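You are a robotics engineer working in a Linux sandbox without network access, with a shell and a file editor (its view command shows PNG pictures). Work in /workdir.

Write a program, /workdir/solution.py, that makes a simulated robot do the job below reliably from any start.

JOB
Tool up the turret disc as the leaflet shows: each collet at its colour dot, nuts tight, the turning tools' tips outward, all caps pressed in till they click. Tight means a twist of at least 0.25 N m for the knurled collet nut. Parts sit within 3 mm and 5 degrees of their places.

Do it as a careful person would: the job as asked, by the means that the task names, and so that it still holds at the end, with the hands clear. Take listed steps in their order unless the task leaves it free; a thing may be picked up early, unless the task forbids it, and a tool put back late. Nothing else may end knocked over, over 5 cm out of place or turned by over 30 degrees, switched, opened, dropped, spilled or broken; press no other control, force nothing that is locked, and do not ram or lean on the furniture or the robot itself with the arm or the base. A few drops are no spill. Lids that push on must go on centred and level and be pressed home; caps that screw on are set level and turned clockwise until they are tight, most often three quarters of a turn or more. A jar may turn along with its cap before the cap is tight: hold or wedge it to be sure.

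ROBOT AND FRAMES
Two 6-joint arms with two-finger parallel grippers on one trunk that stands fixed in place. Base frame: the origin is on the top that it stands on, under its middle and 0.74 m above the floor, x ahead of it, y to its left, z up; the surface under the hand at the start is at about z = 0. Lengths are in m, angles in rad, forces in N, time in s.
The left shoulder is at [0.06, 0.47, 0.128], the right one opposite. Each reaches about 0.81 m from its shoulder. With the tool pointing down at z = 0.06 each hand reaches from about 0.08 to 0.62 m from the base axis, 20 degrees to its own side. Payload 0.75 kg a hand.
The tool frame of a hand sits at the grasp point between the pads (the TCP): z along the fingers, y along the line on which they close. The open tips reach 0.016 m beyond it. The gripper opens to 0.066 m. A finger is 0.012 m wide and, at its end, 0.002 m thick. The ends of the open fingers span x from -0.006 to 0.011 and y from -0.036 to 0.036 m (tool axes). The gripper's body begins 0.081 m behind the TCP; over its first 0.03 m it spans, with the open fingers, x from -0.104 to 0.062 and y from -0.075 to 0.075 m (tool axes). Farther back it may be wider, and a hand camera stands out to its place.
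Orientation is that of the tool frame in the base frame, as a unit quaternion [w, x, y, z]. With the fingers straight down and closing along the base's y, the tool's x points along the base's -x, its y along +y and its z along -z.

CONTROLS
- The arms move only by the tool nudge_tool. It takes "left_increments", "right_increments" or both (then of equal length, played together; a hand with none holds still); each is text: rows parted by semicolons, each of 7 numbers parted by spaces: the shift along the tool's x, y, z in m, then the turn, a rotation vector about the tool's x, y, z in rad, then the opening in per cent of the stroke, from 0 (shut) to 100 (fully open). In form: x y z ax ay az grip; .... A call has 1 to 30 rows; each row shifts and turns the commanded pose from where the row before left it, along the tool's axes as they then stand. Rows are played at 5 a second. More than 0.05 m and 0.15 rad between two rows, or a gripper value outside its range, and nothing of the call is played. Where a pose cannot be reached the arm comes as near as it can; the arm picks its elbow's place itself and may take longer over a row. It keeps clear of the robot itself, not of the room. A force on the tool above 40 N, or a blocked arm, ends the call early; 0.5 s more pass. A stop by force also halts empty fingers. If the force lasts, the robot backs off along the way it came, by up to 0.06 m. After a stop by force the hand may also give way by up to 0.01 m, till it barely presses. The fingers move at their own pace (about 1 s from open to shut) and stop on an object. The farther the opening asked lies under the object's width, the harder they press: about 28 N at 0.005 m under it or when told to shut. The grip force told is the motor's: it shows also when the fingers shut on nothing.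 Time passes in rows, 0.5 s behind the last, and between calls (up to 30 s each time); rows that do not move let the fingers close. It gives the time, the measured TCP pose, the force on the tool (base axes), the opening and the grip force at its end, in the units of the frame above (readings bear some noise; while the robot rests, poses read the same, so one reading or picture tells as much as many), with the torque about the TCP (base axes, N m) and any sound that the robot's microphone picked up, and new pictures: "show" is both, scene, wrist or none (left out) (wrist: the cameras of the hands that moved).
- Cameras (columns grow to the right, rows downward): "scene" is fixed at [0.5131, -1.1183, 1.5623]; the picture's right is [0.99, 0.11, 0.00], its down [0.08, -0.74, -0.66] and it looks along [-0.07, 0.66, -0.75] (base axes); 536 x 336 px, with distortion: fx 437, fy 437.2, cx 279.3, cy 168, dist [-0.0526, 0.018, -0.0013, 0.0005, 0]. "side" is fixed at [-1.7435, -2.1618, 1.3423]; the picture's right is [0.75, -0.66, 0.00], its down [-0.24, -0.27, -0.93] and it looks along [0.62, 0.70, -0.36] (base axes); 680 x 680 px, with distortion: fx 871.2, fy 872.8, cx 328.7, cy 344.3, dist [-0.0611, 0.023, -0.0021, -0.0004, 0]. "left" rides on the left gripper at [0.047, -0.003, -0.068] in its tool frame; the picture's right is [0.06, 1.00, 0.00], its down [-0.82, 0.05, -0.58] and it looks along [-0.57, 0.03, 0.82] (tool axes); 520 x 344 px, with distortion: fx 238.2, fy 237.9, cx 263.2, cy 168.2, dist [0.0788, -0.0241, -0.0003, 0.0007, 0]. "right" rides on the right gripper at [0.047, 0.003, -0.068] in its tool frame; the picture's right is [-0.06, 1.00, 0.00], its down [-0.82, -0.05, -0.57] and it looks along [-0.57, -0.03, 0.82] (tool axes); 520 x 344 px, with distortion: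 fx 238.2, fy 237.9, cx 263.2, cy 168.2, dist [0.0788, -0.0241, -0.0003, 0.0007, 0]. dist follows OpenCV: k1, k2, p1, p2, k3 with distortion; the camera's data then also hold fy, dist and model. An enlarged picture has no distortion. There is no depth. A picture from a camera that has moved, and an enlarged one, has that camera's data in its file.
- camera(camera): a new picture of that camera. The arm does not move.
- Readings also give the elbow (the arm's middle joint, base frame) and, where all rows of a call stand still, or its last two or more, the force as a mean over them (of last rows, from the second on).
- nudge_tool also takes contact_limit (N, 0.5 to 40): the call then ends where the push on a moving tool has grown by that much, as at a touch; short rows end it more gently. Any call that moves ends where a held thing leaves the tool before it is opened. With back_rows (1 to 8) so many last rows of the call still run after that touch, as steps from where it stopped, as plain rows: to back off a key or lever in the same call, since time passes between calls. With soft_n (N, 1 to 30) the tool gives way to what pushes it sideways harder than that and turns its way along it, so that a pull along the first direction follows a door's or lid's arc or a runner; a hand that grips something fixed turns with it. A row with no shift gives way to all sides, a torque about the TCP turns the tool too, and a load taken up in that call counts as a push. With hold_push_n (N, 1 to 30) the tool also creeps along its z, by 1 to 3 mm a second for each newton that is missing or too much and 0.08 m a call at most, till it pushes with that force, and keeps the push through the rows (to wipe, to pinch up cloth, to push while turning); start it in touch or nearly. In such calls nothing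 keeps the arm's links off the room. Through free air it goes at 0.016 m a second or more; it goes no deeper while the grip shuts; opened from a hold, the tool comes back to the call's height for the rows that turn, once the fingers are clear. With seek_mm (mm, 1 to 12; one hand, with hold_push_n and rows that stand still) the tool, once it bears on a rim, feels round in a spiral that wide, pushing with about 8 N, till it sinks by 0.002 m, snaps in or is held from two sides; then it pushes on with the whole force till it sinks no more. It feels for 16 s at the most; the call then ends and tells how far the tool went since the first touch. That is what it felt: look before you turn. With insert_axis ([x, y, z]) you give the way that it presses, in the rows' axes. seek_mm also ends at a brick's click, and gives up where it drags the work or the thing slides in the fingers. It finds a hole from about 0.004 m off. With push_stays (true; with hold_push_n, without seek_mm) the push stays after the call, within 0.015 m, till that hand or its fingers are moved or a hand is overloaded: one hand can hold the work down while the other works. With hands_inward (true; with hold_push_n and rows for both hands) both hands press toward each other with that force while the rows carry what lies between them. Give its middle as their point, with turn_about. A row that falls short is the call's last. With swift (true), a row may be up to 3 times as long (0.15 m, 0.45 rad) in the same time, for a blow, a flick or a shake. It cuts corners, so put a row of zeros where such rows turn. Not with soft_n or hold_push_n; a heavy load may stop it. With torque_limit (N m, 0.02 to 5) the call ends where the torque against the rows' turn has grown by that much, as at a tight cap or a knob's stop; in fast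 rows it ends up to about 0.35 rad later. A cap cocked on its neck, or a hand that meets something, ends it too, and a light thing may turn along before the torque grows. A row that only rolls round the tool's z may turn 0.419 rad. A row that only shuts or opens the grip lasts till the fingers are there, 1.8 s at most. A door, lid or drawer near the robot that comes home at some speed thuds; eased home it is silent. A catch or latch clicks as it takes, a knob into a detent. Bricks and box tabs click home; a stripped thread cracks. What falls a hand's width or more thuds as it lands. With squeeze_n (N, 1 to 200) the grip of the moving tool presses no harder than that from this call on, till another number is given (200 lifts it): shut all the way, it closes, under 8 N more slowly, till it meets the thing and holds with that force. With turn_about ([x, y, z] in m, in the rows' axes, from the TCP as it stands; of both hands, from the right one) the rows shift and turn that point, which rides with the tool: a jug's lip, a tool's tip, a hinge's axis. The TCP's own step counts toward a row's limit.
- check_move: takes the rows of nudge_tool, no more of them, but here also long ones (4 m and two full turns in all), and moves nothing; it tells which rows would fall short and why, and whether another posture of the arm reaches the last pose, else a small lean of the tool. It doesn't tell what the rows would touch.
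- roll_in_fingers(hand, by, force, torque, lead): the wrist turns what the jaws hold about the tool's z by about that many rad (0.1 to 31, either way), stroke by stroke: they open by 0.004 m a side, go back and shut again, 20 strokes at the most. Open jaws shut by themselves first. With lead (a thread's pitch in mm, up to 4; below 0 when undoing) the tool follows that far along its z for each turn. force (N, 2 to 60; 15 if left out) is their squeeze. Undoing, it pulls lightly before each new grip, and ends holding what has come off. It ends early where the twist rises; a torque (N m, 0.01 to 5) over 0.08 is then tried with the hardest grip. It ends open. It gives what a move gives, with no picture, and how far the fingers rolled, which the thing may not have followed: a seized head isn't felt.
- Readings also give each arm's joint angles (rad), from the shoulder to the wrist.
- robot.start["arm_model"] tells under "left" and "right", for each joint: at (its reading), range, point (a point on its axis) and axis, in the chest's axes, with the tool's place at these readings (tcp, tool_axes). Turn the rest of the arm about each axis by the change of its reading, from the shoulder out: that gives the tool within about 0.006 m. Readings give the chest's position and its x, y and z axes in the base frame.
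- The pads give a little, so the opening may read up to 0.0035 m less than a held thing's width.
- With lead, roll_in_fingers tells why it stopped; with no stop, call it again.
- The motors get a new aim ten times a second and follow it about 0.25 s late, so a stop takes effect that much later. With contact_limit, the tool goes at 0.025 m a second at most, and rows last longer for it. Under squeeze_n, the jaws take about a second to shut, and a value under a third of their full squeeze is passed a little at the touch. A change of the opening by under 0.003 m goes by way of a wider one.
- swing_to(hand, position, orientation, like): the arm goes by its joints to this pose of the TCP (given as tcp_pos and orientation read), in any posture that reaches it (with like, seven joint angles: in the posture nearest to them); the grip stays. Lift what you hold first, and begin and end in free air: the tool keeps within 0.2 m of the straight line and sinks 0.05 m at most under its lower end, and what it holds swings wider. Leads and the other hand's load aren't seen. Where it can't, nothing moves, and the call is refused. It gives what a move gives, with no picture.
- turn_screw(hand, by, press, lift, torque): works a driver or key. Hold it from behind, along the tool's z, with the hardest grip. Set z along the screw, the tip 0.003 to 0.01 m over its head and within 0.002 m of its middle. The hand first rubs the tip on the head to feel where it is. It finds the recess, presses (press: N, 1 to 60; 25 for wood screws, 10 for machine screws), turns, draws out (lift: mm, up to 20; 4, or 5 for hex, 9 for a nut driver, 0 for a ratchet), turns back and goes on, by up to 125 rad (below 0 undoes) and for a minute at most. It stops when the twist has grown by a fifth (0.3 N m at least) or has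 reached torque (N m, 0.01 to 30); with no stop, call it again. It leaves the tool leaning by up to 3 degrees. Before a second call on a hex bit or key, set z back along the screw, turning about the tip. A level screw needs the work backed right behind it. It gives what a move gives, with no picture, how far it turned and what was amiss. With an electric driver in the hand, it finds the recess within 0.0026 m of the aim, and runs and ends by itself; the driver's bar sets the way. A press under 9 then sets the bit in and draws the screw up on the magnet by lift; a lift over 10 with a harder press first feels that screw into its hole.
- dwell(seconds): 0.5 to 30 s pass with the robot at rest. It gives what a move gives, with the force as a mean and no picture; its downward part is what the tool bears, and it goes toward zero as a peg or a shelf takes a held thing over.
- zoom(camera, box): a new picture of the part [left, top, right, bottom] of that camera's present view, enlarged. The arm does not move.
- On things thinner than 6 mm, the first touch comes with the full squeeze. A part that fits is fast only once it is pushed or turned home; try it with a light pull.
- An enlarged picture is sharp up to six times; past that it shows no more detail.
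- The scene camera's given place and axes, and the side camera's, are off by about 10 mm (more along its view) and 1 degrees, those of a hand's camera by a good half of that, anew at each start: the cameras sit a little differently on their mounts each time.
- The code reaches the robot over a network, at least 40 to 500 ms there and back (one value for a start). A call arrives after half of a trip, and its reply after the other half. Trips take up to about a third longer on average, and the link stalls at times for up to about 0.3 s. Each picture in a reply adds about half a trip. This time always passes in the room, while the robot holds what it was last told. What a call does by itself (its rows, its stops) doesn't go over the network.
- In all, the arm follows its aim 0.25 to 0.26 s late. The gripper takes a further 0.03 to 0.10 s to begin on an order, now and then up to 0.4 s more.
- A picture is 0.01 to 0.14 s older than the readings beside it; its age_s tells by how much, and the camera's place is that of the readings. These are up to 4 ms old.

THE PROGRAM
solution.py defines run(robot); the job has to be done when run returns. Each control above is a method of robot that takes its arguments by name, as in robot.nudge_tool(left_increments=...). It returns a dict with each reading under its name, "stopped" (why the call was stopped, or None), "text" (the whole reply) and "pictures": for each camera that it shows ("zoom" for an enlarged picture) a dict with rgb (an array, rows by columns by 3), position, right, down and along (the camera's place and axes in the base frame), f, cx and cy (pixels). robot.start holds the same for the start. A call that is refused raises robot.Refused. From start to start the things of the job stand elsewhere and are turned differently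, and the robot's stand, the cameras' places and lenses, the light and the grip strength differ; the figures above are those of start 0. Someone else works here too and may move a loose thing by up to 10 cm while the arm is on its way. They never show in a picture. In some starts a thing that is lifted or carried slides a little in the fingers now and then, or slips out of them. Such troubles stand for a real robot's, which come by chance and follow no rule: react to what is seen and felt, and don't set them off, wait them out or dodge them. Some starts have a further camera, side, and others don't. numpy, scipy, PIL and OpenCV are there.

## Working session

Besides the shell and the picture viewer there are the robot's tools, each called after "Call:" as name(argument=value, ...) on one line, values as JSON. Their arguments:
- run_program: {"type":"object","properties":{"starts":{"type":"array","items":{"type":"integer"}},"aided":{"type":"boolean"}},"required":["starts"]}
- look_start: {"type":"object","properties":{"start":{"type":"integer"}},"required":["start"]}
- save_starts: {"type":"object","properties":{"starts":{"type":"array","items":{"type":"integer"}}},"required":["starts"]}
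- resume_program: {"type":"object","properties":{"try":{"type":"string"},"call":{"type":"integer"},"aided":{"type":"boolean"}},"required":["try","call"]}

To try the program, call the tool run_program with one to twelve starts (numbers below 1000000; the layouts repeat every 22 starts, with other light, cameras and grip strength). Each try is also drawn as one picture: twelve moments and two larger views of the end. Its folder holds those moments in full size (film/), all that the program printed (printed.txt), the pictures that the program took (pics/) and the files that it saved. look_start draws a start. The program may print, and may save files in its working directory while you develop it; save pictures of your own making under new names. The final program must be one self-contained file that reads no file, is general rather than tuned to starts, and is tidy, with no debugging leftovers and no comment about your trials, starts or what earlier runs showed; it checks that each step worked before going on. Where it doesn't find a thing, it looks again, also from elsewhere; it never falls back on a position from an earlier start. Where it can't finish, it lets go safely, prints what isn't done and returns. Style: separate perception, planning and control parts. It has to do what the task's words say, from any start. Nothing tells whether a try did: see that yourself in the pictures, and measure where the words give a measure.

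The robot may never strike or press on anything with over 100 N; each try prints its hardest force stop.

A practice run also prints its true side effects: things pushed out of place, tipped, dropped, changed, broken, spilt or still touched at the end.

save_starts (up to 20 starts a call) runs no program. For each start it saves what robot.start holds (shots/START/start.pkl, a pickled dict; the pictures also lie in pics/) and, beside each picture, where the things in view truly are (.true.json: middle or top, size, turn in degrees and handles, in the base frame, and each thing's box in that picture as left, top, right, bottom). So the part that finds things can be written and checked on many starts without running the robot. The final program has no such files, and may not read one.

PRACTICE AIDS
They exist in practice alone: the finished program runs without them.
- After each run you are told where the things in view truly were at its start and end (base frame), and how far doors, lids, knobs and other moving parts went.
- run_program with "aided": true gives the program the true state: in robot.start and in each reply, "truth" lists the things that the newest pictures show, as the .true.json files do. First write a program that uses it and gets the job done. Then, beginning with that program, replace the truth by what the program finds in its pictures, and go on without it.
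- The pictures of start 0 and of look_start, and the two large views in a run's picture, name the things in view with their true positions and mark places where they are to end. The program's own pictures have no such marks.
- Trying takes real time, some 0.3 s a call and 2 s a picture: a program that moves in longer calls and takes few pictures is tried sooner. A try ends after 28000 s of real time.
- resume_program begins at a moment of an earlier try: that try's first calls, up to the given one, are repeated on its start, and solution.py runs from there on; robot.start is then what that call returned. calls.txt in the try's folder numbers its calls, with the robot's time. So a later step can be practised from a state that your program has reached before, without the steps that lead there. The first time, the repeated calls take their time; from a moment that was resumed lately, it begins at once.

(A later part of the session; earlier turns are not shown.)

```bash
cd /workdir; cat src/p_arm.py src/r_handling.py
```

```text
# =============================================================================
# Control: one arm
# =============================================================================

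class Trouble(Exception):
    """A step did not go as it should; spot is where things may no longer be as they were seen."""

    def __init__(self, message, spot=None):
        super().__init__(message)
        self.spot = spot


class Link:
    """The robot, and its latest reply."""

    def __init__(self, robot):
        self.robot = robot
        self.reply = robot.start

    def call(self, control, **arguments):
        reply = getattr(self.robot, control)(**arguments)
        self.reply = {**self.reply, **reply}
        return reply


class Arm:
    # How far each joint trails its command before friction lets it move.
    PLAY = np.array([2.4, 12, 9, 2.2, 3.8, 2.4]) * 1e-3
    STROKE = 66.0

    def __init__(self, link, side):
        self.link, self.side = link, side
        self.chain = Chain(link.reply, side)
        self.lead = np.zeros(6)
        self.opening = self.STROKE
        self.lens = HandView(link.reply["pictures"][side], self.chain, link.reply)
        self.held = None    # the thing in the fingers
        self.grasp = None   # how it was meant to be held
        self.grip = None    # its pose in the tool's frame

    @property
    def reading(self):
        return self.chain.read_tool(self.link.reply)

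    @property
    def tool(self):
        """Where the tool truly is."""
        return self.chain.true_tool(self.reading, self.chain.joints_for(self.reading))

    @property
    def gap(self):
        return self.link.reply[self.side + "_finger_gap"] / MM

    @property
    def force(self):
        return np.array(self.link.reply[self.side + "_wrist_force"])

    def moving_bodies(self):
        hand = (hand_shape(round(self.gap)), np.eye(4))
        return [hand, (self.held.shape, self.grip)] if self.held else [hand]

    def send(self, steps, **options):
        """Play steps of the tool, each along its own axes; returns the last reply."""
        opening = min(100.0, 100 * self.opening / self.STROKE)
        rows = [" ".join(f"{value:.6f}" for value in (*step, opening)) for step in steps]
        for first in range(0, len(rows), 30):
            last = first + 30 >= len(rows)
            arguments = {**options, "show": options.get("show", "none") if last else "none"}
            reply = self.link.call("nudge_tool", **{self.side + "_increments": ";".join(rows[first:first + 30])}, **arguments)
            if reply["stopped"]:
                break
        if self.held:
            self.held.frame = self.tool @ self.grip
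            if self.gap < self.grasp.width - 6 or "left the tool" in (reply["stopped"] or ""):
                thing, self.held = self.held, None
                thing.frame = shift(z=-thing.frame[2, 3]) @ thing.frame
                raise Trouble(f"the {thing.kind.name} slipped from the {self.side} hand", thing.middle)
        return reply

    def rest(self, rows=1, **options):
        return self.send([np.zeros(6)] * rows, **options)

    def set_opening(self, opening, **options):
        self.opening = opening
        return self.rest(**options)

    def move(self, waypoints, straight=False, speed=0.2, **options):
        """Go through true tool poses, by straight lines or by the joints, allowing for the joints' play."""
        chain = self.chain
        start = chain.joints_for(self.reading)
        before, lead, steps = start, self.lead, []
        for waypoint in waypoints:
            goal = chain.joints_for(chain.reading_for(waypoint))
            way = np.sign(goal - before) * (np.abs(goal - before) > 0.12 * self.PLAY)
            needed = np.clip(0.4 * np.abs(goal - before), 0.3 * self.PLAY, self.PLAY)
            command, lead = before + lead, np.where(way != 0, way * np.maximum(way * lead, needed), lead)
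            steps += self.steps_between(command, before + lead, goal + lead, straight, speed)
            if waypoint is not waypoints[-1]:
                steps.append(np.zeros(6))
            before = goal
        self.lead = np.zeros(6)
        reply = self.send(steps, **options)
        if not reply["stopped"]:
            self.lead = np.clip(goal + lead - chain.joints_for(self.reading), -self.PLAY, self.PLAY)
        return reply

    def steps_between(self, command, a, b, straight, speed):
        """Rows that take the command, which is now near the joint angles a, from there to b."""
        start, end = self.chain.links(a)[2], self.chain.links(b)[2]
        count = max(1, math.ceil(np.abs(b - a).max() / 0.16), math.ceil(np.linalg.norm((end - start)[:3, 3]) / speed * 5))
        while True:
            times = np.linspace(0, 1, count + 1)
            shares = times - 0.6 * np.sin(2 * math.pi * times) / (2 * math.pi)
            poses = [blend(start, end, share) if straight else self.chain.links(a + (b - a) * share)[2] for share in shares]
            steps = [untwist(inverse(p) @ q) for p, q in zip([self.chain.links(command)[2]] + poses[1:], poses[1:])]
            if all(np.linalg.norm(step[:3]) < 0.048 and np.linalg.norm(step[3:]) < 0.145 for step in steps):
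                return steps
            count += 1 + count // 10

    def settle(self, target, point=(0, 0, 0), across=0.5 * MM, along=1.0 * MM, tries=7):
        """Correct the tool's pose until a point that rides with it is in place; returns its remaining error."""
        for attempt in range(tries + 1):
            tool = self.tool
            error = apply(target, point) - apply(tool, point)
            askew = np.linalg.norm(rotvec(target[:3, :3].T @ tool[:3, :3])) > 0.8 * DEG
            ease = 1 + 0.15 * attempt
            if attempt == tries or (math.hypot(*error[:2]) < across * ease and abs(error[2]) < along * ease and not askew):
                return error
            self.move([target if askew else shift(*error) @ tool], straight=True, speed=0.05)

    def glide(self, target, way, step=0.015):
        """Come to a pose along a line, in steps that each mend the last one's error; False if something is in the way."""
        short = (target - self.tool)[:3, 3] @ way
        for left in np.linspace(short, 0, math.ceil(abs(short) / step) + 1)[1:]:
            goal = shift(*-way * left) @ target
            for _ in range(2):
                stopped = self.move([goal], straight=True, speed=0.07)["stopped"]
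                if stopped or (goal - self.tool)[:3, 3] @ way < 4 * MM:
                    break
            else:
                return False
            if stopped:
                return False
        return True

    def view(self):
        reply = self.link.call("camera", camera=self.side)
        return HandView(reply["pictures"][self.side], self.chain, self.link.reply)

    def zoom(self, points, most=6.0):
        """An enlarged view that holds the points."""
        pixels = self.lens.project(apply(inverse(self.tool @ self.chain.true_mount()), points))
        reply = self.link.call("zoom", camera=self.side, box=self.lens.box_round(pixels, most))
        return HandView(reply["pictures"]["zoom"], self.chain, self.link.reply)


class Crew:
    """Both arms, moving among the things of the world and keeping out of each other's way."""

    def __init__(self, robot):
        self.link = Link(robot)
        self.arms = [Arm(self.link, side) for side in ("left", "right")]
        self.world = World([arm.chain for arm in self.arms])
        self.lowest = VANTAGE_HEIGHT - 0.035   # travel stays this high till the table's things are known

    def other(self, arm):
        return self.arms[1 - self.arms.index(arm)]

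    def arm_for(self, hold):
        return next(arm for arm in self.arms if arm.chain is hold.chain)

    def travel(self, arm, goal):
        """Move an arm to a pose, round the things and the other hand."""
        other = self.other(arm)
        bodies = self.world.bodies(arm.held) + [(hand_shape(round(other.gap)), other.tool)]
        path = plan_path(arm.chain, Obstacles(bodies), arm.moving_bodies(), arm.tool, goal, self.lowest)
        if path is None:
            raise Trouble(f"the {arm.side} arm has no clear way")
        reply = arm.move(path)
        if reply["stopped"]:
            raise Trouble(f"the {arm.side} arm was stopped on its way: {reply['stopped']}", arm.tool[:3, 3])

    def park(self, arm):
        if np.linalg.norm(arm.tool[:3, 3] - vantage(arm.chain, 0.2)[:3, 3]) > 0.03:
            self.travel(arm, vantage(arm.chain, 0.2))

    def go(self, arm, goal):
        """Move an arm to a pose, with the other one out of the way."""
        other = self.other(arm)
        if (other.tool[1, 3] - goal[1, 3]) * np.sign(other.chain.shoulder[1]) < 0.4 or abs(other.tool[1, 3]) < 0.3:
            self.park(other)
        self.travel(arm, goal)
# =============================================================================
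# Control: taking, passing on and letting go
# =============================================================================

class Handler:
    PRESENT = 0.33

    def __init__(self, crew):
        self.crew, self.world = crew, crew.world

    def pick(self, thing, hold):
        """Take a thing from where it rests, and lift it clear."""
        arm = self.crew.arm_for(hold)
        thing.frame, arm.opening = hold.frame, hold.opening
        self.crew.go(arm, hold.tool @ shift(z=-BACK_OFF))
        self.confirm(arm, thing)
        if np.abs(apply(thing.frame, thing.shape.corners) - apply(hold.frame, thing.shape.corners)).max() > 7 * MM:
            raise Trouble(f"the {thing.kind.name} is not quite where it was seen")
        self.grab(arm, thing, hold.grasp)
        self.take_up(arm, thing, hold.grasp)
        if not arm.glide(shift(z=0.04) @ arm.tool, UP):
            raise Trouble(f"the {thing.kind.name} does not come up")

    def confirm(self, arm, thing):
        view = arm.zoom(apply(thing.frame, thing.shape.middle + 1.3 * (thing.shape.corners - thing.shape.middle)), 4)
        score, frame = sight_resting(self.world, view, thing)
        if score < self.PRESENT:
            raise Trouble(f"the {thing.kind.name} is not where it was seen", thing.middle)
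        thing.frame = frame

    def grab(self, arm, thing, grasp):
        """Bring the open fingers round a thing and shut them."""
        tool = thing.frame @ grasp.frame
        near = tool @ shift(z=-0.022)
        arm.move([near], straight=True, speed=0.1)
        arm.settle(near, across=1.5 * MM, along=3 * MM, tries=3)
        if not arm.glide(tool, tool[:3, 2], 0.012):
            raise Trouble(f"something keeps the {arm.side} hand from the {thing.kind.name}", thing.middle)
        arm.settle(tool, across=1.0 * MM, along=0.7 * MM, tries=3)
        arm.set_opening(0)
        if not -4 < arm.gap - grasp.width < 2:
            raise Trouble(f"the fingers shut to {arm.gap:.0f} mm on the {thing.kind.name}", thing.middle)

    @staticmethod
    def take_up(arm, thing, grasp):
        arm.held, arm.grasp = thing, grasp
        arm.grip = between_fingers(inverse(arm.tool) @ thing.frame, grasp)

    def check_grip(self, arm):
        """Look how the held part sits in the fingers."""
        thing = arm.held
        view = arm.zoom(apply(thing.frame, thing.shape.corners), 4)
        fit = sight_held(view, arm.tool, thing.shape, between_fingers(arm.grip, arm.grasp))
        arm.grip, thing.frame = inverse(arm.tool) @ fit.frame, fit.frame

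    @staticmethod
    def let_go(arm, opening):
        """Open the fingers and draw the hand back."""
        arm.held = None
        arm.set_opening(opening)
        tool = arm.tool
        arm.glide(tool @ shift(z=-0.03), -tool[:3, 2])
        arm.move([tool @ shift(z=-BACK_OFF)], straight=True, speed=0.12)

    def set_down(self, hold):
        """Put the held part on the table."""
        arm = self.crew.arm_for(hold)
        self.crew.go(arm, shift(z=0.03) @ hold.frame @ inverse(arm.grip))
        self.check_grip(arm)
        tool, thing = hold.frame @ inverse(arm.grip), arm.held
        if not arm.glide(shift(z=-2 * MM) @ tool, -UP, 0.012) and arm.tool[2, 3] > tool[2, 3] + 5 * MM:
            raise Trouble(f"something lies where the {thing.kind.name} was to be put down", thing.middle)
        arm.move([shift(z=-2 * MM) @ tool], straight=True, speed=0.05)
        thing.frame = shift(*(thing.frame - hold.frame)[:2, 3]) @ hold.frame
        self.let_go(arm, hold.opening)

    def hand_over(self, giving, taking):
        """Pass the held part to the other hand."""
        giver, taker = self.crew.arm_for(giving), self.crew.arm_for(taking)
        thing = giver.held
        self.crew.go(giver, giving.tool)
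        giver.settle(giving.tool, across=2 * MM, along=2 * MM, tries=2)
        self.check_grip(giver)
        taker.opening = taking.opening
        self.crew.travel(taker, thing.frame @ taking.grasp.frame @ shift(z=-BACK_OFF))
        view = taker.zoom(apply(thing.frame, thing.shape.corners), 4)
        thing.frame = sight_offered(view, thing, giver.moving_bodies()[0][0], giver.tool).frame
        self.grab(taker, thing, taking.grasp)
        self.take_up(taker, thing, taking.grasp)
        self.let_go(giver, giving.opening)
        self.crew.park(giver)
```

```bash
cd /workdir; cat src/s_fitter.py src/t_job.py tmp/devlog.py tmp/e6.py
```

```text
# =============================================================================
# Control: seating the parts
# =============================================================================

class Fitter:
    def __init__(self, crew, handler, disc):
        self.crew, self.world, self.handler, self.disc = crew, crew.world, handler, disc

    def seat_of(self, step):
        spot = (self.disc.frame @ step.place)[:2, 3]
        return min(self.world.all_of(step.seat), key=lambda thing: np.linalg.norm(thing.frame[:2, 3] - spot))

    def sight_seat(self, arm, step):
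        """The small motion from where the seat is held to be to where this hand sees it."""
        error = sight_fixed(self.world, arm.view(), self.disc, self.disc.frame).frame @ inverse(self.disc.frame)
        if step.seat is not DISC:
            seat = self.seat_of(step)
            view = arm.zoom(apply(seat.frame, seat.shape.corners[seat.shape.corners[:, 2] > 0.02]), 4)
            error = sight_fixed(self.world, view, seat, error @ seat.frame).frame @ inverse(seat.frame)
        return error

    def insert(self, step, hold):
        arm = self.crew.arm_for(hold)
        thing, target, entry = arm.held, hold.frame, step.entry * MM

        def above(height):
            return shift(z=height) @ target @ inverse(arm.grip)

        self.crew.go(arm, above(entry + 0.018))
        self.handler.check_grip(arm)
        arm.glide(above(entry + 0.007), -UP)
        target = self.sight_seat(arm, step) @ hold.frame
        arm.settle(above(entry + 0.003), point=arm.grip[:3, 3], across=0.6 * MM, along=2 * MM, tries=5)
        self.press(arm, step, target)
        thing.frame, thing.fitted = hold.frame, True
        self.handler.let_go(arm, hold.opening)

    def press(self, arm, step, target):
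        arm.lead[:] = 0
        return arm.rest(5, hold_push_n=step.push, seek_mm=4, insert_axis=[float(v) for v in -arm.tool[2, :3]])
# =============================================================================
# The job
# =============================================================================

class Job:
    ATTEMPTS = 12

    def __init__(self, crew):
        self.crew, self.world = crew, crew.world
        self.chains = [arm.chain for arm in crew.arms]
        self.scout, self.handler = Scout(crew), Handler(crew)

    @property
    def disc(self):
        return self.world.all_of(DISC)[0]

    def router(self, step, thing):
        return Router(self.world, self.chains, step, thing, self.disc.frame @ step.place)

    def fetch(self, step):
        """Pick up the part that can best be brought to the step's seat."""
        routers = [self.router(step, thing) for thing in self.world.all_of(step.kind) if not thing.fitted]
        if not routers:
            raise Trouble(f"no {step.kind.name} was found")
        route, router = min(((router.direct(router.picks), router) for router in routers), key=lambda pair: pair[0].cost)
        for other in routers:
            better = other.indirect(other.picks, route)
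            if better is not route:
                route, router = better, other
        if route.cost == np.inf:
            route, router = min(((router.aside(router.picks), router) for router in routers), key=lambda pair: pair[0].cost)
        if route.cost == np.inf:
            raise Trouble(f"no hand can get at the {step.kind.name}", router.thing.middle)
        self.handler.pick(router.thing, route.start)

    def carry_on(self, step, arm):
        """Take the held part one leg further; returns whether it is now seated."""
        router = self.router(step, arm.held)
        sources = [InHand(arm.chain, step.kind, arm.grasp._replace(frame=inverse(arm.grip)))]
        route = router.indirect(sources, router.direct(sources))
        if route.cost == np.inf:
            route = router.aside(sources)
        if route.way == "seat":
            Fitter(self.crew, self.handler, self.disc).insert(step, route.end)
        elif route.way == "table":
            self.handler.set_down(route.end)
        elif route.way == "air":
            self.handler.hand_over(route.end, route.taker)
        else:
            raise Trouble(f"there is no way on for the {step.kind.name}")
        return route.way == "seat"

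    def recover(self, trouble):
        """Draw the hands clear, and look again where things may have changed."""
        for arm in self.crew.arms:
            if not arm.held and arm.opening == 0:
                self.handler.let_go(arm, min(arm.STROKE, arm.gap + 12))
        if trouble.spot is not None:
            self.scout.look_again(trouble.spot)

    def do(self, step):
        for _ in range(self.ATTEMPTS):
            try:
                arm = next((arm for arm in self.crew.arms if arm.held), None)
                if arm is None:
                    self.fetch(step)
                elif self.carry_on(step, arm):
                    return
            except Trouble as trouble:
                print(f"{step}: {trouble}")
                self.recover(trouble)
        raise Trouble(f"{step} could not be fitted")
import pickle, time, traceback, base64, zlib, os
np.set_printoptions(precision=1, suppress=True, linewidth=200)
LOG=[]; CALLS=[0]; STATES={}; START={}
KINDS={k.name:k for k in [DISC,PLATE,RACK,LEAFLET,MAST,ARM_BASE,*PARTS]}
_call=Link.call
def _logged(self, control, **a):
    r=_call(self, control, **a); CALLS[0]+=1
    LOG.append((CALLS[0],control,a,{k:v for k,v in r.items() if k!='pictures'},{k:{n:x for n,x in p.items() if n!='rgb'} for k,p in r.get('pictures',{}).items()}))
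    return r
Link.call=_logged
FITS=[]
def checkpoint(crew,tag=''):
    th=crew.world.things
    STATES[CALLS[0]]=dict(tag=tag,things=[(t.kind.name,{k:(th.index(v) if isinstance(v,Thing) else v) for k,v in vars(t).items() if k not in('kind','shape')}) for t in th],on_table=crew.world.on_table.copy(),
       arms=[dict(errors=a.chain.errors.copy(),gains=a.chain.camera_gains,lead=a.lead.copy(),opening=a.opening,held=th.index(a.held) if a.held else None,grip=a.grip,grasp=a.grasp and tuple(a.grasp._replace(family=()))) for a in crew.arms],reply={k:v for k,v in crew.link.reply.items() if k!='pictures'})
def savelog(name='log.pkl'): pickle.dump(dict(start=START,log=LOG,states=STATES,fits=FITS),open(name,'wb'))
class _Start:
    def __init__(s,start): s.start=start
def make_crew(robot):
    if 'RESUME' not in globals():
        START.update(robot.start); START['pictures']={k:dict(p,rgb=np.zeros_like(p['rgb'])) for k,p in robot.start['pictures'].items() if k in('left','right')}
        return Crew(robot),False
    start,n,S=pickle.loads(zlib.decompress(base64.b64decode(RESUME))); START.update(start); CALLS[0]=n
    crew=Crew(_Start(start)); crew.link.robot=robot; crew.link.reply={**start,**S['reply'],**robot.start}; crew.lowest=TRAVEL_HEIGHT
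    crew.world.things=th=[Thing(KINDS[n],d['frame']) for n,d in S['things']]; crew.world.on_table=S['on_table']
    for t,(n,d) in zip(th,S['things']):
        vars(t).update(d)
    for a,d in zip(crew.arms,S['arms']):
        a.chain.errors=d['errors']; a.chain.camera_gains=d['gains']; a.chain.calibrated=True; a.lens.relocate(); a.lead=d['lead']; a.opening=d['opening']; a.grip=d['grip']; a.grasp=d.get('grasp') and Grasp(*d['grasp']); a.held=None if d['held'] is None else th[d['held']]
    return crew,True
def note(view,things,tag):
    im=view.rgb[:,:,::-1].copy()
    for k,(shape,F) in enumerate(things):
        _,px,_,_=outline_in(view,shape,inverse(view.frame)@F)
        for u,v in px: cv2.circle(im,(int(round(u)),int(round(v))),0,[(0,0,255),(0,255,255),(255,0,255)][k%3],-1)
    cv2.imwrite('n%04d_%s.png'%(CALLS[0],tag),im)
def said(r): return ' / '.join(l for l in r['text'].split('\n') if not l.startswith(('left_','right_','chest','t:','left joints','right joints')))

def mm(v): return np.round(np.asarray(v)/MM,1)
def tw(T): v=untwist(T); return np.r_[v[:3]/MM,v[3:]/DEG].round(1)
def say(*a): print('[%d]'%CALLS[0],*a)
def desc(h):
    if h.chain is None: return '-'
    G=h.grasp.frame; return '%s p%d h%.0f w%d c%.1f o%d'%(h.chain.side[0],angle_between(G[:3,2],-UP)/DEG*(1 if G[2,0]>=0 else -1),apply(G,(PAD_X,0,TIP_Z))[2]*1000,h.grasp.width,h.cost,h.opening)
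def hook(owner,name):
    def deco(f):
        old=getattr(owner,name) if owner else globals()[name]
        new=lambda *a,**k: f(old,*a,**k)
        if owner: setattr(owner,name,staticmethod(new) if isinstance(vars(owner)[name],staticmethod) else new)
        else: globals()[name]=new
    return deco
@hook(None,'sight_resting')
def _(old,world,view,thing):
    sc,F=old(world,view,thing); note(view,[(thing.shape,F)],'pre'); say(' pre %.2f'%sc,mm(apply(F,thing.shape.middle)-thing.middle)); return sc,F
@hook(None,'sight_held')
def _(old,view,tool,shape,grip,*a,**k):
    f=old(view,tool,shape,grip,*a,**k); g=inverse(tool)@f.frame; note(view,[(shape,f.frame)],'held')
    say(' held %.2f/%d'%(f.support,f.seen),mm(apply(g,shape.middle)-apply(grip,shape.middle)),rotvec(g[:3,:3]@grip[:3,:3].T)/DEG); return f
@hook(None,'sight_fixed')
def _(old,world,view,thing,frame):
    f=old(world,view,thing,frame); note(view,[(thing.shape,f.frame)]+[(t.shape,t.frame) for t in world.things if t.frame[2,3]>.06 and t.kind in PARTS and not t.fitted],'seat')
    say(' seat %s %.2f/%d'%(thing.kind.name,f.support,f.seen),mm(apply(f.frame,thing.shape.middle)-apply(frame,thing.shape.middle))); return f
@hook(None,'sight_offered')
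def _(old,view,thing,*a):
    f=old(view,thing,*a); note(view,[(thing.shape,f.frame)],'offer'); say(' offer %.2f/%d'%(f.support,f.seen),mm(apply(f.frame,thing.shape.middle)-thing.middle)); return f
@hook(Handler,'pick')
def _(old,s,thing,hold): say('pick',thing.kind.name,mm(thing.middle),'up %.1f'%thing.frame[2,2],desc(hold)); return old(s,thing,hold)
@hook(Handler,'grab')
def _(old,s,arm,thing,grasp):
    old(s,arm,thing,grasp); say(' grabbed gap %.1f'%arm.gap,tw(inverse(thing.frame@grasp.frame)@arm.tool))
@hook(Handler,'set_down')
def _(old,s,hold): checkpoint(s.crew,'set'); say('set down',mm(hold.frame[:3,3]),'up %.1f'%hold.frame[2,2],desc(hold)); return old(s,hold)
@hook(Handler,'hand_over')
def _(old,s,a,b): checkpoint(s.crew,'over'); say('hand over',mm(a.frame[:3,3]),desc(a),'|',desc(b)); return old(s,a,b)
@hook(Fitter,'insert')
def _(old,s,step,hold): checkpoint(s.crew,'ins'); say('insert',step,desc(hold)); return old(s,step,hold)
@hook(Job,'do')
def _(old,s,step):
    checkpoint(s.crew,'%s %d'%(step.kind.name,step.number)); savelog(); return old(s,step)
@hook(Link,'call')
def _(old,s,control,**a):
    r=old(s,control,**a)
    if r.get('heard') or (r.get('stopped') and 'seek_mm' not in a): say('   ',control,said(r)[:200])
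    return r
@hook(Fitter,'press')
def _(old,s,arm,step,target):
    rel=lambda: tw(inverse(target)@arm.tool@arm.grip)
    a=rel(); t=s.crew.link.reply['t']; r=old(s,arm,step,target)
    say(' press',a,'->',rel(),arm.force,'%.0fs'%(r['t']-t),said(r).replace('the commanded pose is now the measured one','')[-150:])
    s.handler.check_grip(arm); say(' now',rel())
def screw(job,step):
    crew=job.crew; nut=[t for t in job.world.all_of(NUT) if t.fitted and np.linalg.norm((t.frame-job.disc.frame@step.place)[:2,3])<.01][0]
    checkpoint(crew,'screw %d'%step.number)
    grasps=[Grasp(shift(z=.017)@turn(Y_AXIS,p*DEG)@POINTING_DOWN,41.5,abs(p)*.3,(p,)) for p in range(-21,22,3)]
    c,(h,)=cheapest([best_grasp([Options(ch,Obstacles(job.world.bodies(nut)),NUT,grasps,[NUT.twins(nut.frame)])]) for ch in job.chains])
    arm=crew.arm_for(h); say('screw',desc(h)); arm.opening=h.opening; crew.go(arm,h.tool@shift(z=-BACK_OFF))
    def look():
        v=arm.zoom(apply(nut.frame,nut.shape.corners*1.5),4); f=fit_pose(nut.shape,nut.frame,[v],np.array([5,4,3,2,1,.7])*MM,[MM,MM,6*MM,3*DEG,3*DEG,DEG],others=job.world.bodies(nut)); note(v,[(nut.shape,f.frame)],'nut'); say(' nut %.2f'%f.support,tw(inverse(nut.frame)@f.frame))
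    look(); arm.glide(h.tool,h.tool[:3,2]); arm.settle(h.tool)
    for k in range(3):
        r=crew.link.call('roll_in_fingers',hand=arm.side,by=12.0,force=15,torque=0.4,lead=1.5); say(' roll',said(r),tw(inverse(h.tool)@arm.tool),r['t'],arm.gap)
        if 'tight' in r['text'] or 'twist' in r['text']: break
    arm.lead[:]=0; job.handler.let_go(arm,h.opening); look()
def run(robot):
    crew,resumed=make_crew(robot); job=Job(crew); W=crew.world
    try:
        if not resumed:
            job.scout.survey(); say('missing',[k.name for k in job.scout.missing(PARTS)],crew.link.reply['t'],'disc',mm(job.disc.frame[:3,3]),heading(job.disc.frame)/DEG)
        for step in STEPS[sum(t.fitted for t in W.things):]:
            job.do(step)
            if step.kind is NUT: screw(job,step)
        checkpoint(crew,'end')
        for arm in crew.arms: crew.park(arm)
    except Exception: traceback.print_exc()
    savelog()
```

```bash
cd /workdir; cat src/b_kinematics.py src/c_view.py src/e_fitting.py src/f_calibration.py src/g_world.py
```

```text
# =============================================================================
# Geometry: the arms
# =============================================================================

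class Chain:
    """One arm's kinematics, and the calibration that turns readings into true poses."""

    # Joint offsets, joint sag per N m, then the camera's shift and turn on its mount.
    ERROR_SPREAD = np.array([1 * DEG, 0.5 * DEG, 0.5 * DEG, 3 * DEG, 2 * DEG, 3 * DEG]
                            + [0.001 * DEG, 0.05 * DEG, 0.1 * DEG, 0.3 * DEG, 0.3 * DEG, 0.3 * DEG]
                            + [4 * MM, 4 * MM, 8 * MM, 0.5 * DEG, 0.5 * DEG, 0.5 * DEG])

    def __init__(self, start, side):
        model = start["arm_model"][side]
        joints = [0, 1, 3, 4, 5, 6]
        points = np.array(model["point"])[joints] + start["chest position"]
        mirror = math.copysign(1, model["axis"][0][2])
        self.side = side
        self.signs = np.array([mirror, 1, 1, mirror, 1, mirror])
        self.limits = np.sort(np.array(model["range"])[joints] * self.signs[:, None], axis=1)
        self.shoulder = points[1]
        self.upper = np.linalg.norm(points[2] - points[1])
        self.fore = np.linalg.norm(points[4] - points[2])
        self.hand = np.linalg.norm(np.add(model["tcp"], start["chest position"]) - points[4])
        elbow = points[2] - points[1]
        outward = rot(UP * mirror * model["at"][0]) @ X_AXIS
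        self.crank = math.atan2(elbow @ outward, elbow[2]) - model["at"][1]
        self.mount = inverse(self.read_tool(start)) @ View(start["pictures"][side]).frame
        self.errors = np.zeros(len(self.ERROR_SPREAD))
        self.calibrated = False
        self.camera_gains = np.ones(3, np.float32)

    def read_tool(self, reply):
        w, x, y, z = reply[self.side + "_orientation"]
        return pose(reply[self.side + "_tcp_pos"], Rotation.from_quat([x, y, z, w]).as_matrix())

    def read_joints(self, reply):
        return np.delete(reply[self.side + "_joint angles"], 2) * self.signs

    def links(self, q):
        """A point on each joint's axis, the axes, and the tool's pose."""
        yawed = rot(UP * q[0])
        elbow = self.shoulder + yawed @ rot(Y_AXIS * (q[1] + self.crank))[:, 2] * self.upper
        fore = yawed @ rot(Y_AXIS * (q[1] + q[2]))
        wrist = elbow + fore[:, 2] * self.fore
        rolled = fore @ rot(UP * q[3])
        tool = rolled @ rot(Y_AXIS * q[4]) @ rot(UP * q[5])
        points = np.array([self.shoulder, self.shoulder, elbow, wrist, wrist, wrist])
        axes = np.array([UP, yawed[:, 1], yawed[:, 1], fore[:, 2], rolled[:, 1], tool[:, 2]])
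        return points, axes, pose(wrist + tool[:, 2] * self.hand, tool)

    def stretch(self, tools):
        """How far the wrist is from the shoulder, as a share of the straight arm."""
        wrists = tools[..., :3, 3] - tools[..., :3, 2] * self.hand - self.shoulder
        return np.linalg.norm(wrists, axis=-1) / (self.upper + self.fore)

    def joints_for(self, tools):
        """Joint angles for one or many poses, elbow up and wrist unflipped; the nearest if out of reach."""
        x, y, z = np.moveaxis(tools[..., :3, 3] - tools[..., :3, 2] * self.hand - self.shoulder, -1, 0)
        span = np.clip(self.stretch(tools), 0.02, 1 - 1e-6) * (self.upper + self.fore)
        slope = np.arctan2(np.hypot(x, y), z)
        upper = slope - np.arccos((span ** 2 + self.upper ** 2 - self.fore ** 2) / (2 * span * self.upper))
        fore = slope + np.arccos((span ** 2 + self.fore ** 2 - self.upper ** 2) / (2 * span * self.fore))
        yaw = np.arctan2(y, x)
        across = np.stack([-np.sin(yaw), np.cos(yaw), 0 * yaw], axis=-1)
        along = np.stack([np.cos(yaw) * np.sin(fore), np.sin(yaw) * np.sin(fore), np.cos(fore)], axis=-1)
        wrist = np.stack([np.cross(across, along), across, along], axis=-2) @ tools[..., :3, :3]
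        return np.stack([yaw, upper - self.crank, fore - upper + self.crank,
                         np.arctan2(wrist[..., 1, 2], wrist[..., 0, 2]), np.arccos(np.clip(wrist[..., 2, 2], -1, 1)),
                         np.arctan2(wrist[..., 2, 1], -wrist[..., 2, 0])], axis=-1)

    def strain(self, tools):
        """How awkward each pose is for the arm; infinite where it should not go."""
        q, stretch = self.joints_for(tools), self.stretch(tools)
        inside = ((q > self.limits[:, 0] + 0.12) & (q < self.limits[:, 1] - 0.12)).all(axis=-1)
        possible = inside & (stretch < 0.98) & (q[..., 4] > 14 * DEG) & (np.abs(q[..., 0]) < 2.2)
        cost = (ramp(stretch, 0.91, 0.98) * 2 + ramp(q[..., 4], 40 * DEG, 14 * DEG) * 2
                + ramp(np.abs(q[..., 3]), 0.8, 2.9) * 2 + ramp(np.abs(q[..., 5]), 0.5, 2.9) * 0.6)
        return np.where(possible, cost, np.inf)

    def correction(self, q, errors):
        """The motion, in the base frame, from the pose that is read to the true one."""
        points, axes, tool = self.links(q)
        shoulder, elbow, wrist = points[1:4]
        centres = np.array([shoulder, 0.4 * shoulder + 0.6 * elbow, 0.65 * elbow + 0.35 * wrist,
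                            0.15 * elbow + 0.85 * wrist, 0.75 * wrist + 0.25 * tool[:3, 3],
                            apply(tool, (-0.01, 0, -0.09))])
        weights = np.array([0, 7.7, 3.1, 4.0, 2.0, 6.4])
        carried = np.cumsum(weights[::-1])[::-1, None]
        moments = np.cumsum((centres * weights[:, None])[::-1], axis=0)[::-1] - points * carried
        torques = moments[:, 0] * axes[:, 1] - moments[:, 1] * axes[:, 0]
        motion = np.eye(4)
        for point, axis, angle in zip(points, axes, errors[:6] + errors[6:12] * torques):
            turned = rot(axis * angle)
            motion = motion @ pose(point - turned @ point, turned)
        return motion

    def true_tool(self, read, q):
        return self.correction(q, self.errors) @ read

    def true_mount(self, errors=None):
        return self.mount @ twist((self.errors if errors is None else errors)[12:])

    def true_camera(self, read, q, errors=None):
        errors = self.errors if errors is None else errors
        return self.correction(q, errors) @ read @ twist(errors[12:])

    def reading_for(self, true):
        """The pose that must be read for the tool to be truly at the given one."""
        read = true
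        for _ in range(3):
            read = inverse(self.correction(self.joints_for(read), self.errors)) @ true
        return read
# =============================================================================
# Perception: pictures and edge fitting
# =============================================================================

COLOURS = ["table", "grey", "white", "steel", "black", "red", "orange", "yellow", "gold", "green", "blue"]
TABLE_COLOUR = np.array([70, 112, 113], np.float32)


class View:
    """A picture with its lens; frame is the camera's pose (right, down, along)."""

    def __init__(self, picture):
        self.rgb = np.ascontiguousarray(picture["rgb"], np.uint8)
        self.height, self.width = self.rgb.shape[:2]
        self.focal = np.array([picture["f"], picture.get("fy", picture["f"])], float)
        self.centre = np.array([picture["cx"], picture["cy"]], float)
        self.dist = np.array(picture.get("dist", np.zeros(5)), float)
        axes = np.column_stack([picture["right"], picture["down"], picture["along"]])
        self.frame = pose(picture["position"], Rotation.from_matrix(axes).as_matrix())
        self.blocked = np.zeros((self.height, self.width), bool)
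        self.gains = np.ones(3, np.float32)

    @cached_property
    def tones(self):
        return cv2.GaussianBlur(np.log(self.rgb.astype(np.float32) + 25), (0, 0), 0.7)

    def project(self, points):
        """Pixels of points that are given in the camera's frame."""
        xy = points[..., :2] / np.maximum(points[..., 2:], 1e-3)
        x, y = xy[..., 0], xy[..., 1]
        k1, k2, p1, p2, _ = self.dist
        r2 = np.minimum(x * x + y * y, 2.5)
        scale = 1 + k1 * r2 + k2 * r2 * r2
        bent = np.stack([x * scale + 2 * p1 * x * y + p2 * (r2 + 2 * x * x),
                         y * scale + 2 * p2 * x * y + p1 * (r2 + 2 * y * y)], axis=-1)
        return bent * self.focal + self.centre

    def pixels(self, points):
        return self.project(apply(inverse(self.frame), points))

    def rays(self, pixels):
        """Directions in the camera's frame, scaled to unit depth."""
        lens = np.array([[self.focal[0], 0, self.centre[0]], [0, self.focal[1], self.centre[1]], [0, 0, 1]])
        xy = cv2.undistortPoints(np.asarray(pixels, float).reshape(-1, 1, 2), lens, self.dist)[:, 0]
        return np.column_stack([xy, np.ones(len(xy))])

    def on_level(self, pixels, z):
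        """Where the rays through the pixels meet the level plane at height z."""
        rays = self.rays(pixels) @ self.frame[:3, :3].T
        eye = self.frame[:3, 3]
        return eye + rays * ((z - eye[2]) / np.minimum(rays[:, 2], -1e-3))[:, None]

    def shows(self, pixels, border=2):
        u, v = np.rint(np.clip(pixels, -1e4, 1e4)).astype(int).T
        inside = (u >= border) & (v >= border) & (u < self.width - border) & (v < self.height - border)
        return inside & ~self.blocked[np.clip(v, 0, self.height - 1), np.clip(u, 0, self.width - 1)]

    @cached_property
    def grain(self):
        """The edge strength that plain surfaces show."""
        steps = np.linalg.norm(self.tones[::3, 2:] - self.tones[::3, :-2], axis=2)[~self.blocked[::3, 1:-1]] / 2
        return max(0.008, 1.3 * np.median(steps))

    def edge_profiles(self, pixels, normals, reach):
        """Edge strength along each normal, from -reach to reach pixels."""
        steps = np.arange(-reach - 1, reach + 2)[None, :, None]
        total = 0
        for aside in (-1.2, 0, 1.2):
            spots = pixels[:, None] + steps * normals[:, None] + aside * (normals[:, ::-1] * (1, -1))[:, None]
            total = total + cv2.remap(self.tones, spots.astype(np.float32), None, cv2.INTER_LINEAR,
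                                      borderMode=cv2.BORDER_REPLICATE)
        return np.linalg.norm(total[:, 2:] - total[:, :-2], axis=2) / 6

    @cached_property
    def edge_maps(self):
        """For each of eight directions, how surely an edge runs that way near each pixel."""
        smooth = cv2.GaussianBlur(self.tones, (0, 0), 0.7)
        blur = max(1.0, self.focal[0] / 300)
        dx, dy = cv2.Sobel(smooth, -1, 1, 0) / 8, cv2.Sobel(smooth, -1, 0, 1) / 8
        xx, yy, xy = (dx * dx).sum(2), (dy * dy).sum(2), (dx * dy).sum(2)
        strength = np.sqrt(xx + yy)
        direction = 0.5 * np.arctan2(2 * xy, xx - yy)
        floor = 1.3 * self.grain
        quality = np.clip((strength - floor) / (strength + floor), 0, 1) * ~self.blocked
        return np.array([cv2.GaussianBlur(quality * np.cos(direction - k * math.pi / 8) ** 8, (0, 0), blur) * blur ** 0.7
                         for k in range(8)], np.float32)

    def box_round(self, pixels, most_zoom):
        """A part of the picture, of its own proportions, that holds the pixels."""
        size = np.array([self.width, self.height])
        low, high = pixels.min(axis=0) - 4, pixels.max(axis=0) + 4
        span = size * np.clip(((high - low) / size).max(), 1 / most_zoom, 1)
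        corner = np.clip((low + high - span) / 2, 0, size - span)
        return [int(value) for value in (*corner, *(corner + span))]

    def silhouette(self, solid, frame, floor):
        """Corner pixels of the area that a solid covers above a level, or None if it is out of sight."""
        spots = apply(frame, solid.skin)
        spots = apply(inverse(self.frame), spots[spots[:, 2] > floor])
        spots = spots[np.abs(spots[:, :2]).max(axis=1) < 3 * spots[:, 2]]
        return cv2.convexHull(np.rint(self.project(spots)).astype(np.int32)) if len(spots) > 2 else None

    def paint(self, bodies, floor=-np.inf):
        """A picture of the colour numbers that these (shape, pose) would show; 0 where there is none."""
        canvas = np.zeros((self.height, self.width), np.uint8)
        for shape, frame in bodies:
            eye = apply(inverse(frame), self.frame[:3, 3])
            for solid in sorted(shape.solids, key=lambda s: -(s.normals @ eye - s.offsets).max()):
                corners = self.silhouette(solid, frame, floor)
                if corners is not None:
                    cv2.fillConvexPoly(canvas, corners, COLOURS.index(solid.colour))
        return canvas

    def table_colour(self):
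        hue, saturation, value = cv2.split(cv2.cvtColor(self.rgb, cv2.COLOR_RGB2HSV))
        return self.rgb[(abs(hue - 90.0) < 12) & (saturation > 60) & (value > 50) & ~self.blocked]

    @cached_property
    def colours(self):
        """For each colour's name, the pixels that may be of that colour."""
        rgb = cv2.GaussianBlur(self.rgb, (0, 0), 0.7) * self.gains
        hsv = cv2.cvtColor(np.clip(rgb, 0, 255).astype(np.uint8), cv2.COLOR_RGB2HSV)
        hue, saturation, value = cv2.split(hsv)
        table = (hue > 80) & (hue < 99) & (saturation > 62) & (value > 38)
        pale = saturation < 62
        yellow = (hue > 16) & (hue < 36) & (saturation > 110) & (value > 45)
        return {"table": table, "yellow": yellow, "gold": yellow,
                "red": ((hue < 6) | (hue > 172)) & (saturation > 110) & (value > 60),
                "orange": (hue >= 6) & (hue <= 16) & (saturation > 140) & (value > 80),
                "green": (hue > 54) & (hue < 78) & (saturation > 95) & (value > 45),
                "blue": (hue > 101) & (hue < 125) & (saturation > 105) & (value > 55),
                "black": ~table & (value < 92) & ((saturation < 105) | (value < 45)),
                "white": pale & (value > 125), "grey": pale & (value > 55), "steel": pale & (value > 55)}


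class HandView(View):
    """A hand camera's picture, placed by the arm's calibration, with the fingers masked out."""

    def __init__(self, picture, chain, reply):
        super().__init__(picture)
        self.chain = chain
        self.read_frame = self.frame
        self.joints = chain.read_joints(reply)
        self.gap = reply[chain.side + "_finger_gap"]
        self.relocate()

    def relocate(self):
        self.frame = self.chain.true_camera(self.read_frame, self.joints)
        self.gains = self.chain.camera_gains
        fingers = self.paint([(finger_shape(round(self.gap / MM, 1)), self.frame @ inverse(self.chain.true_mount()))])
        margin = int(self.focal[0] / (110 if self.chain.calibrated else 22))
        self.blocked = cv2.dilate(fingers, np.ones((2 * margin + 1, 2 * margin + 1))) > 0
        self.__dict__.pop("colours", None)


def outline_in(view, shape, in_camera, others=()):
    """The shape's visible edge points with their pixels, picture normals and weights.

    others lists (shape, pose in the camera) of things that may stand in the way.
    """
    points, tangents, weights = shape.seen_from(inverse(in_camera)[:3, 3])
    spots = apply(in_camera, points)
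    pixels = view.project(spots)
    steps = view.project(apply(in_camera, points + tangents * 1e-4)) - pixels
    keep = view.shows(pixels) & (spots[:, 2] > 0.01)
    middle = apply(in_camera, shape.middle)
    for other, frame in others:
        centre = apply(frame, other.middle)
        nearest = middle * np.clip(centre @ middle / (middle @ middle), 0, 1)
        if np.linalg.norm(centre - nearest) < other.radius + shape.radius:
            back = inverse(frame)
            keep[keep] = ~other.hides(apply(back, spots[keep]), back[:3, 3])
    return points[keep], pixels[keep], unit(steps[keep, ::-1] * (1, -1)), weights[keep]


def match_edges(view, shape, in_camera, reach, others=()):
    """For each visible edge point, the picture's best edge within reach pixels.

    Returns the points, their normals, the matched pixels, the matches' weights
    and the points' own weights.
    """
    points, pixels, normals, weights = outline_in(view, shape, in_camera, others)
    if not len(points):
        return points, normals, pixels, weights, weights
    reach = max(2, int(round(reach)))
    strength = view.edge_profiles(pixels, normals, reach + 1)
    left, middle, right = strength[:, :-2], strength[:, 1:-1], strength[:, 2:]
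    offsets = np.arange(-reach, reach + 1)
    quality = np.clip((middle - view.grain) / (middle + view.grain), 0, 1) * ((middle >= left) & (middle > right))
    best = np.argmax(quality * np.exp(-0.5 * (offsets / (0.7 * reach)) ** 2), axis=1)
    pick = np.arange(len(points)), best
    fine = 0.5 * (left - right)[pick] / np.minimum((left - 2 * middle + right)[pick], -1e-6)
    found = pixels + normals * (offsets[best] + np.clip(fine, -0.5, 0.5))[:, None]
    return points, normals, found, weights * quality[pick] * view.shows(found), weights
class Fit:
    """A pose found from pictures: how well the edges bear it out, and how well it is pinned down."""

    def __init__(self, frame, support, seen, information):
        self.frame = frame
        self.support = support           # share of the visible edges that were found
        self.seen = seen                 # how many edge points were in view
        self.information = information   # on a twist in the body's own frame


def fit_pose(shape, frame, views, reaches, spread, axes=np.eye(3), others=(), prior=None):
    """Refine a pose so that the shape's edges lie on those of the pictures.

    reaches gives each round's search distance in metres. spread is how far the pose may
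    be from the prior, as three shifts of its middle and three turns along the given axes.
    """
    prior = frame if prior is None else prior
    to_hinge = adjoint(inverse(pose(shape.middle, prior[:3, :3].T @ axes)))
    stiffness = to_hinge.T @ np.diag(1 / np.square(spread)) @ to_hinge
    sights = [(view, inverse(view.frame)) for view in views]
    for reach in reaches:
        matches, seen = [], 0.0
        for view, into in sights:
            local = into @ frame
            pixels = max(2.0, reach * view.focal[0] / max(apply(local, shape.middle)[2], 0.03))
            *match, weights = match_edges(view, shape, local, pixels, [(s, into @ f) for s, f in others])
            matches.append((view, into, pixels, *match))
            seen += weights.sum()
        for _ in range(2):
            information, pull, found = np.zeros((6, 6)), np.zeros(6), 0.0
            for view, into, pixels, points, normals, targets, weights in matches:
                local = into @ frame
                spots = apply(local, points)
                misses = ((view.project(spots) - targets) * normals).sum(1)
                slopes = np.column_stack([normals, -(normals * spots[:, :2]).sum(1) / spots[:, 2]])
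                slopes = (slopes * view.focal[0] / spots[:, 2:]) @ local[:3, :3]
                slopes = np.hstack([slopes, np.cross(points, slopes)])
                trust = weights / (1 + (misses / (0.45 * pixels)) ** 2) ** 2
                noise = max(1.5, 0.6 * pixels) ** 2
                information += slopes.T @ (slopes * trust[:, None]) / noise
                pull += slopes.T @ (trust * misses) / noise
                found += trust.sum()
            pull += stiffness @ untwist(inverse(prior) @ frame)
            frame = frame @ twist(-np.linalg.solve(information + stiffness, pull))
    return Fit(frame, found / max(seen, 1e-6), seen, information)
# =============================================================================
# Perception: calibration of the arms and their cameras
# =============================================================================

class Calibration:
    """Finds both arms' errors together with the places of the level things that they saw."""

    VIEW_NOISE = np.array([0.3 * MM] * 3 + [0.1 * DEG] * 3)

    def __init__(self, chains):
        self.chains = chains
        self.sightings = []

    def add(self, view, thing, fit):
        """Note where a thing was seen from a hand's camera; thing is None for its own fingers."""
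        back = inverse(fit.frame) @ view.frame
        carry = adjoint(back)
        cover = np.linalg.inv(fit.information + 1e-3 * np.eye(6)) + carry @ np.diag(self.VIEW_NOISE ** 2) @ carry.T
        self.sightings.append((view, thing, back, np.linalg.cholesky(np.linalg.inv(cover)).T))

    def solve(self):
        things = [thing for thing in dict.fromkeys(sighting[1] for sighting in self.sightings) if thing]
        size = len(Chain.ERROR_SPREAD)
        arm_slots = {chain: np.arange(size) + size * i for i, chain in enumerate(self.chains)}
        thing_slots = {thing: np.arange(4) + 2 * size + 4 * i for i, thing in enumerate(things)}
        values = np.concatenate([chain.errors for chain in self.chains]
                                + [[*thing.frame[:3, 3], heading(thing.frame)] for thing in things])
        means, spreads = values.copy(), np.ones(len(values))
        for slots in arm_slots.values():
            means[slots], spreads[slots] = 0, Chain.ERROR_SPREAD
        for thing, slots in thing_slots.items():
            means[slots[2]], spreads[slots[2]] = thing.kind.level, 0.5 * MM
        for patience in (1e4, 100, 30):
            normal, pull = np.diag(1 / spreads ** 2), (values - means) / spreads ** 2
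            for sighting in self.sightings:
                slots = np.concatenate([arm_slots[sighting[0].chain], thing_slots.get(sighting[1], [])]).astype(int)
                miss = self.misfit(sighting, values[slots])
                slopes = np.array([self.misfit(sighting, values[slots] + step) - miss
                                   for step in np.eye(len(slots)) * 1e-6]) / 1e-6
                trust = 1 / (1 + miss @ miss / patience)
                normal[np.ix_(slots, slots)] += trust * slopes @ slopes.T
                pull[slots] += trust * slopes @ miss
            values = values - np.linalg.solve(normal, pull)
        for chain, slots in arm_slots.items():
            chain.errors = values[slots]
        for thing, slots in thing_slots.items():
            thing.frame = pose(values[slots[:3]], rot(UP * values[slots[3]]))

    @staticmethod
    def misfit(sighting, values):
        view, thing, back, root = sighting
        if thing is None:
            return root @ untwist(back @ inverse(view.chain.true_mount(values)))
        camera = view.chain.true_camera(view.read_frame, view.joints, values[:-4])
        return root @ untwist(back @ inverse(camera) @ pose(values[-4:-1], rot(UP * values[-1])))
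# =============================================================================
# Perception: what is where
# =============================================================================

class Thing:
    def __init__(self, kind, frame):
        self.kind = kind
        self.shape = kind.shape
        self.frame = frame
        self.fitted = False   # whether it is in its place on the disc

    @property
    def middle(self):
        return apply(self.frame, self.shape.middle)


class World:
    CELL = 5 * MM

    def __init__(self, chains):
        self.things = [Thing(MAST, np.eye(4))] + [Thing(ARM_BASE, shift(*chain.shoulder[:2])) for chain in chains]
        self.grid = np.stack(np.meshgrid(np.arange(-0.2, 0.9, self.CELL), np.arange(-0.8, 0.95, self.CELL), [0.0],
                                         indexing="ij"), axis=-1)[:, :, 0]
        self.on_table = (self.grid[..., 0] > -0.06) & (np.abs(self.grid[..., 1] - 0.1) < 0.7)

    def add(self, kind, frame):
        self.things.append(Thing(kind, frame))
        return self.things[-1]

    def all_of(self, kind):
        return [thing for thing in self.things if thing.kind is kind]

    def bodies(self, *apart_from):
        """(shape, pose) of the things, the large ones first."""
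        things = sorted(self.things, key=lambda thing: -thing.shape.radius)
        return [(thing.shape, thing.frame) for thing in things if thing not in apart_from]

    def rack_round(self, frame):
        """The rack, if a thing at this pose stands in one of its holes."""
        for rack in self.all_of(RACK):
            if frame[2, 2] > 0.95 and rack.shape.distance_to(apply(inverse(rack.frame), [frame[:3, 3] + UP * 4 * MM])) < -2 * MM:
                return rack
        return None

    def has_room(self, shape, frame, *apart_from):
        """Whether a shape could be at this pose without lying inside a known thing."""
        core = apply(frame, shape.middle + 0.75 * (np.vstack([shape.corners, shape.middle]) - shape.middle))
        return all(other.distance_to(apply(inverse(place), core)).min() > -2 * MM
                   for other, place in self.bodies(self.rack_round(frame), *apart_from))

    def ground(self, points):
        """The height of the level surface that a thing would rest on at each point."""
        heights = np.zeros(points.shape[:-1])
        for thing in self.things:
            if thing.kind in (DISC, PLATE, RACK, ARM_BASE):
                local = apply(inverse(thing.frame), points)[..., :2]
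                for solid in thing.shape.solids:
                    walls = np.abs(solid.normals[:, 2]) < 0.5
                    inside = (local @ solid.normals[walls, :2].T < solid.offsets[walls]).all(axis=-1)
                    heights = np.where(inside, np.maximum(heights, solid.corners[:, 2].max() + thing.frame[2, 3]), heights)
        return heights

    def mosaic(self, views, maps, points):
        """The mean of the views' maps at the points, nearer views counting more; NaN marks no evidence."""
        total, weights = np.zeros(points.shape[:2]), np.full(points.shape[:2], 1.0)
        for view, values in zip(views, maps):
            spots = apply(inverse(view.frame), points)
            values = np.where(view.blocked, np.nan, values).astype(np.float32)
            seen = cv2.remap(values, view.project(spots).astype(np.float32), None, cv2.INTER_NEAREST, borderValue=np.nan)
            weight = (np.isfinite(seen) & (spots[..., 2] > 0.03)) * (0.6 / np.linalg.norm(spots, axis=-1)) ** 4
            total += weight * np.nan_to_num(seen)
            weights += weight
        return total / weights

    def find_table(self, views):
        teal = self.mosaic(views, [view.colours["table"] for view in views], self.grid) > 0.4
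        teal = cv2.morphologyEx(teal.astype(np.uint8), cv2.MORPH_OPEN, np.ones((7, 7)))
        self.on_table = cv2.fillConvexPoly(teal.copy(), cv2.convexHull(cv2.findNonZero(teal)), 1) > 0
```

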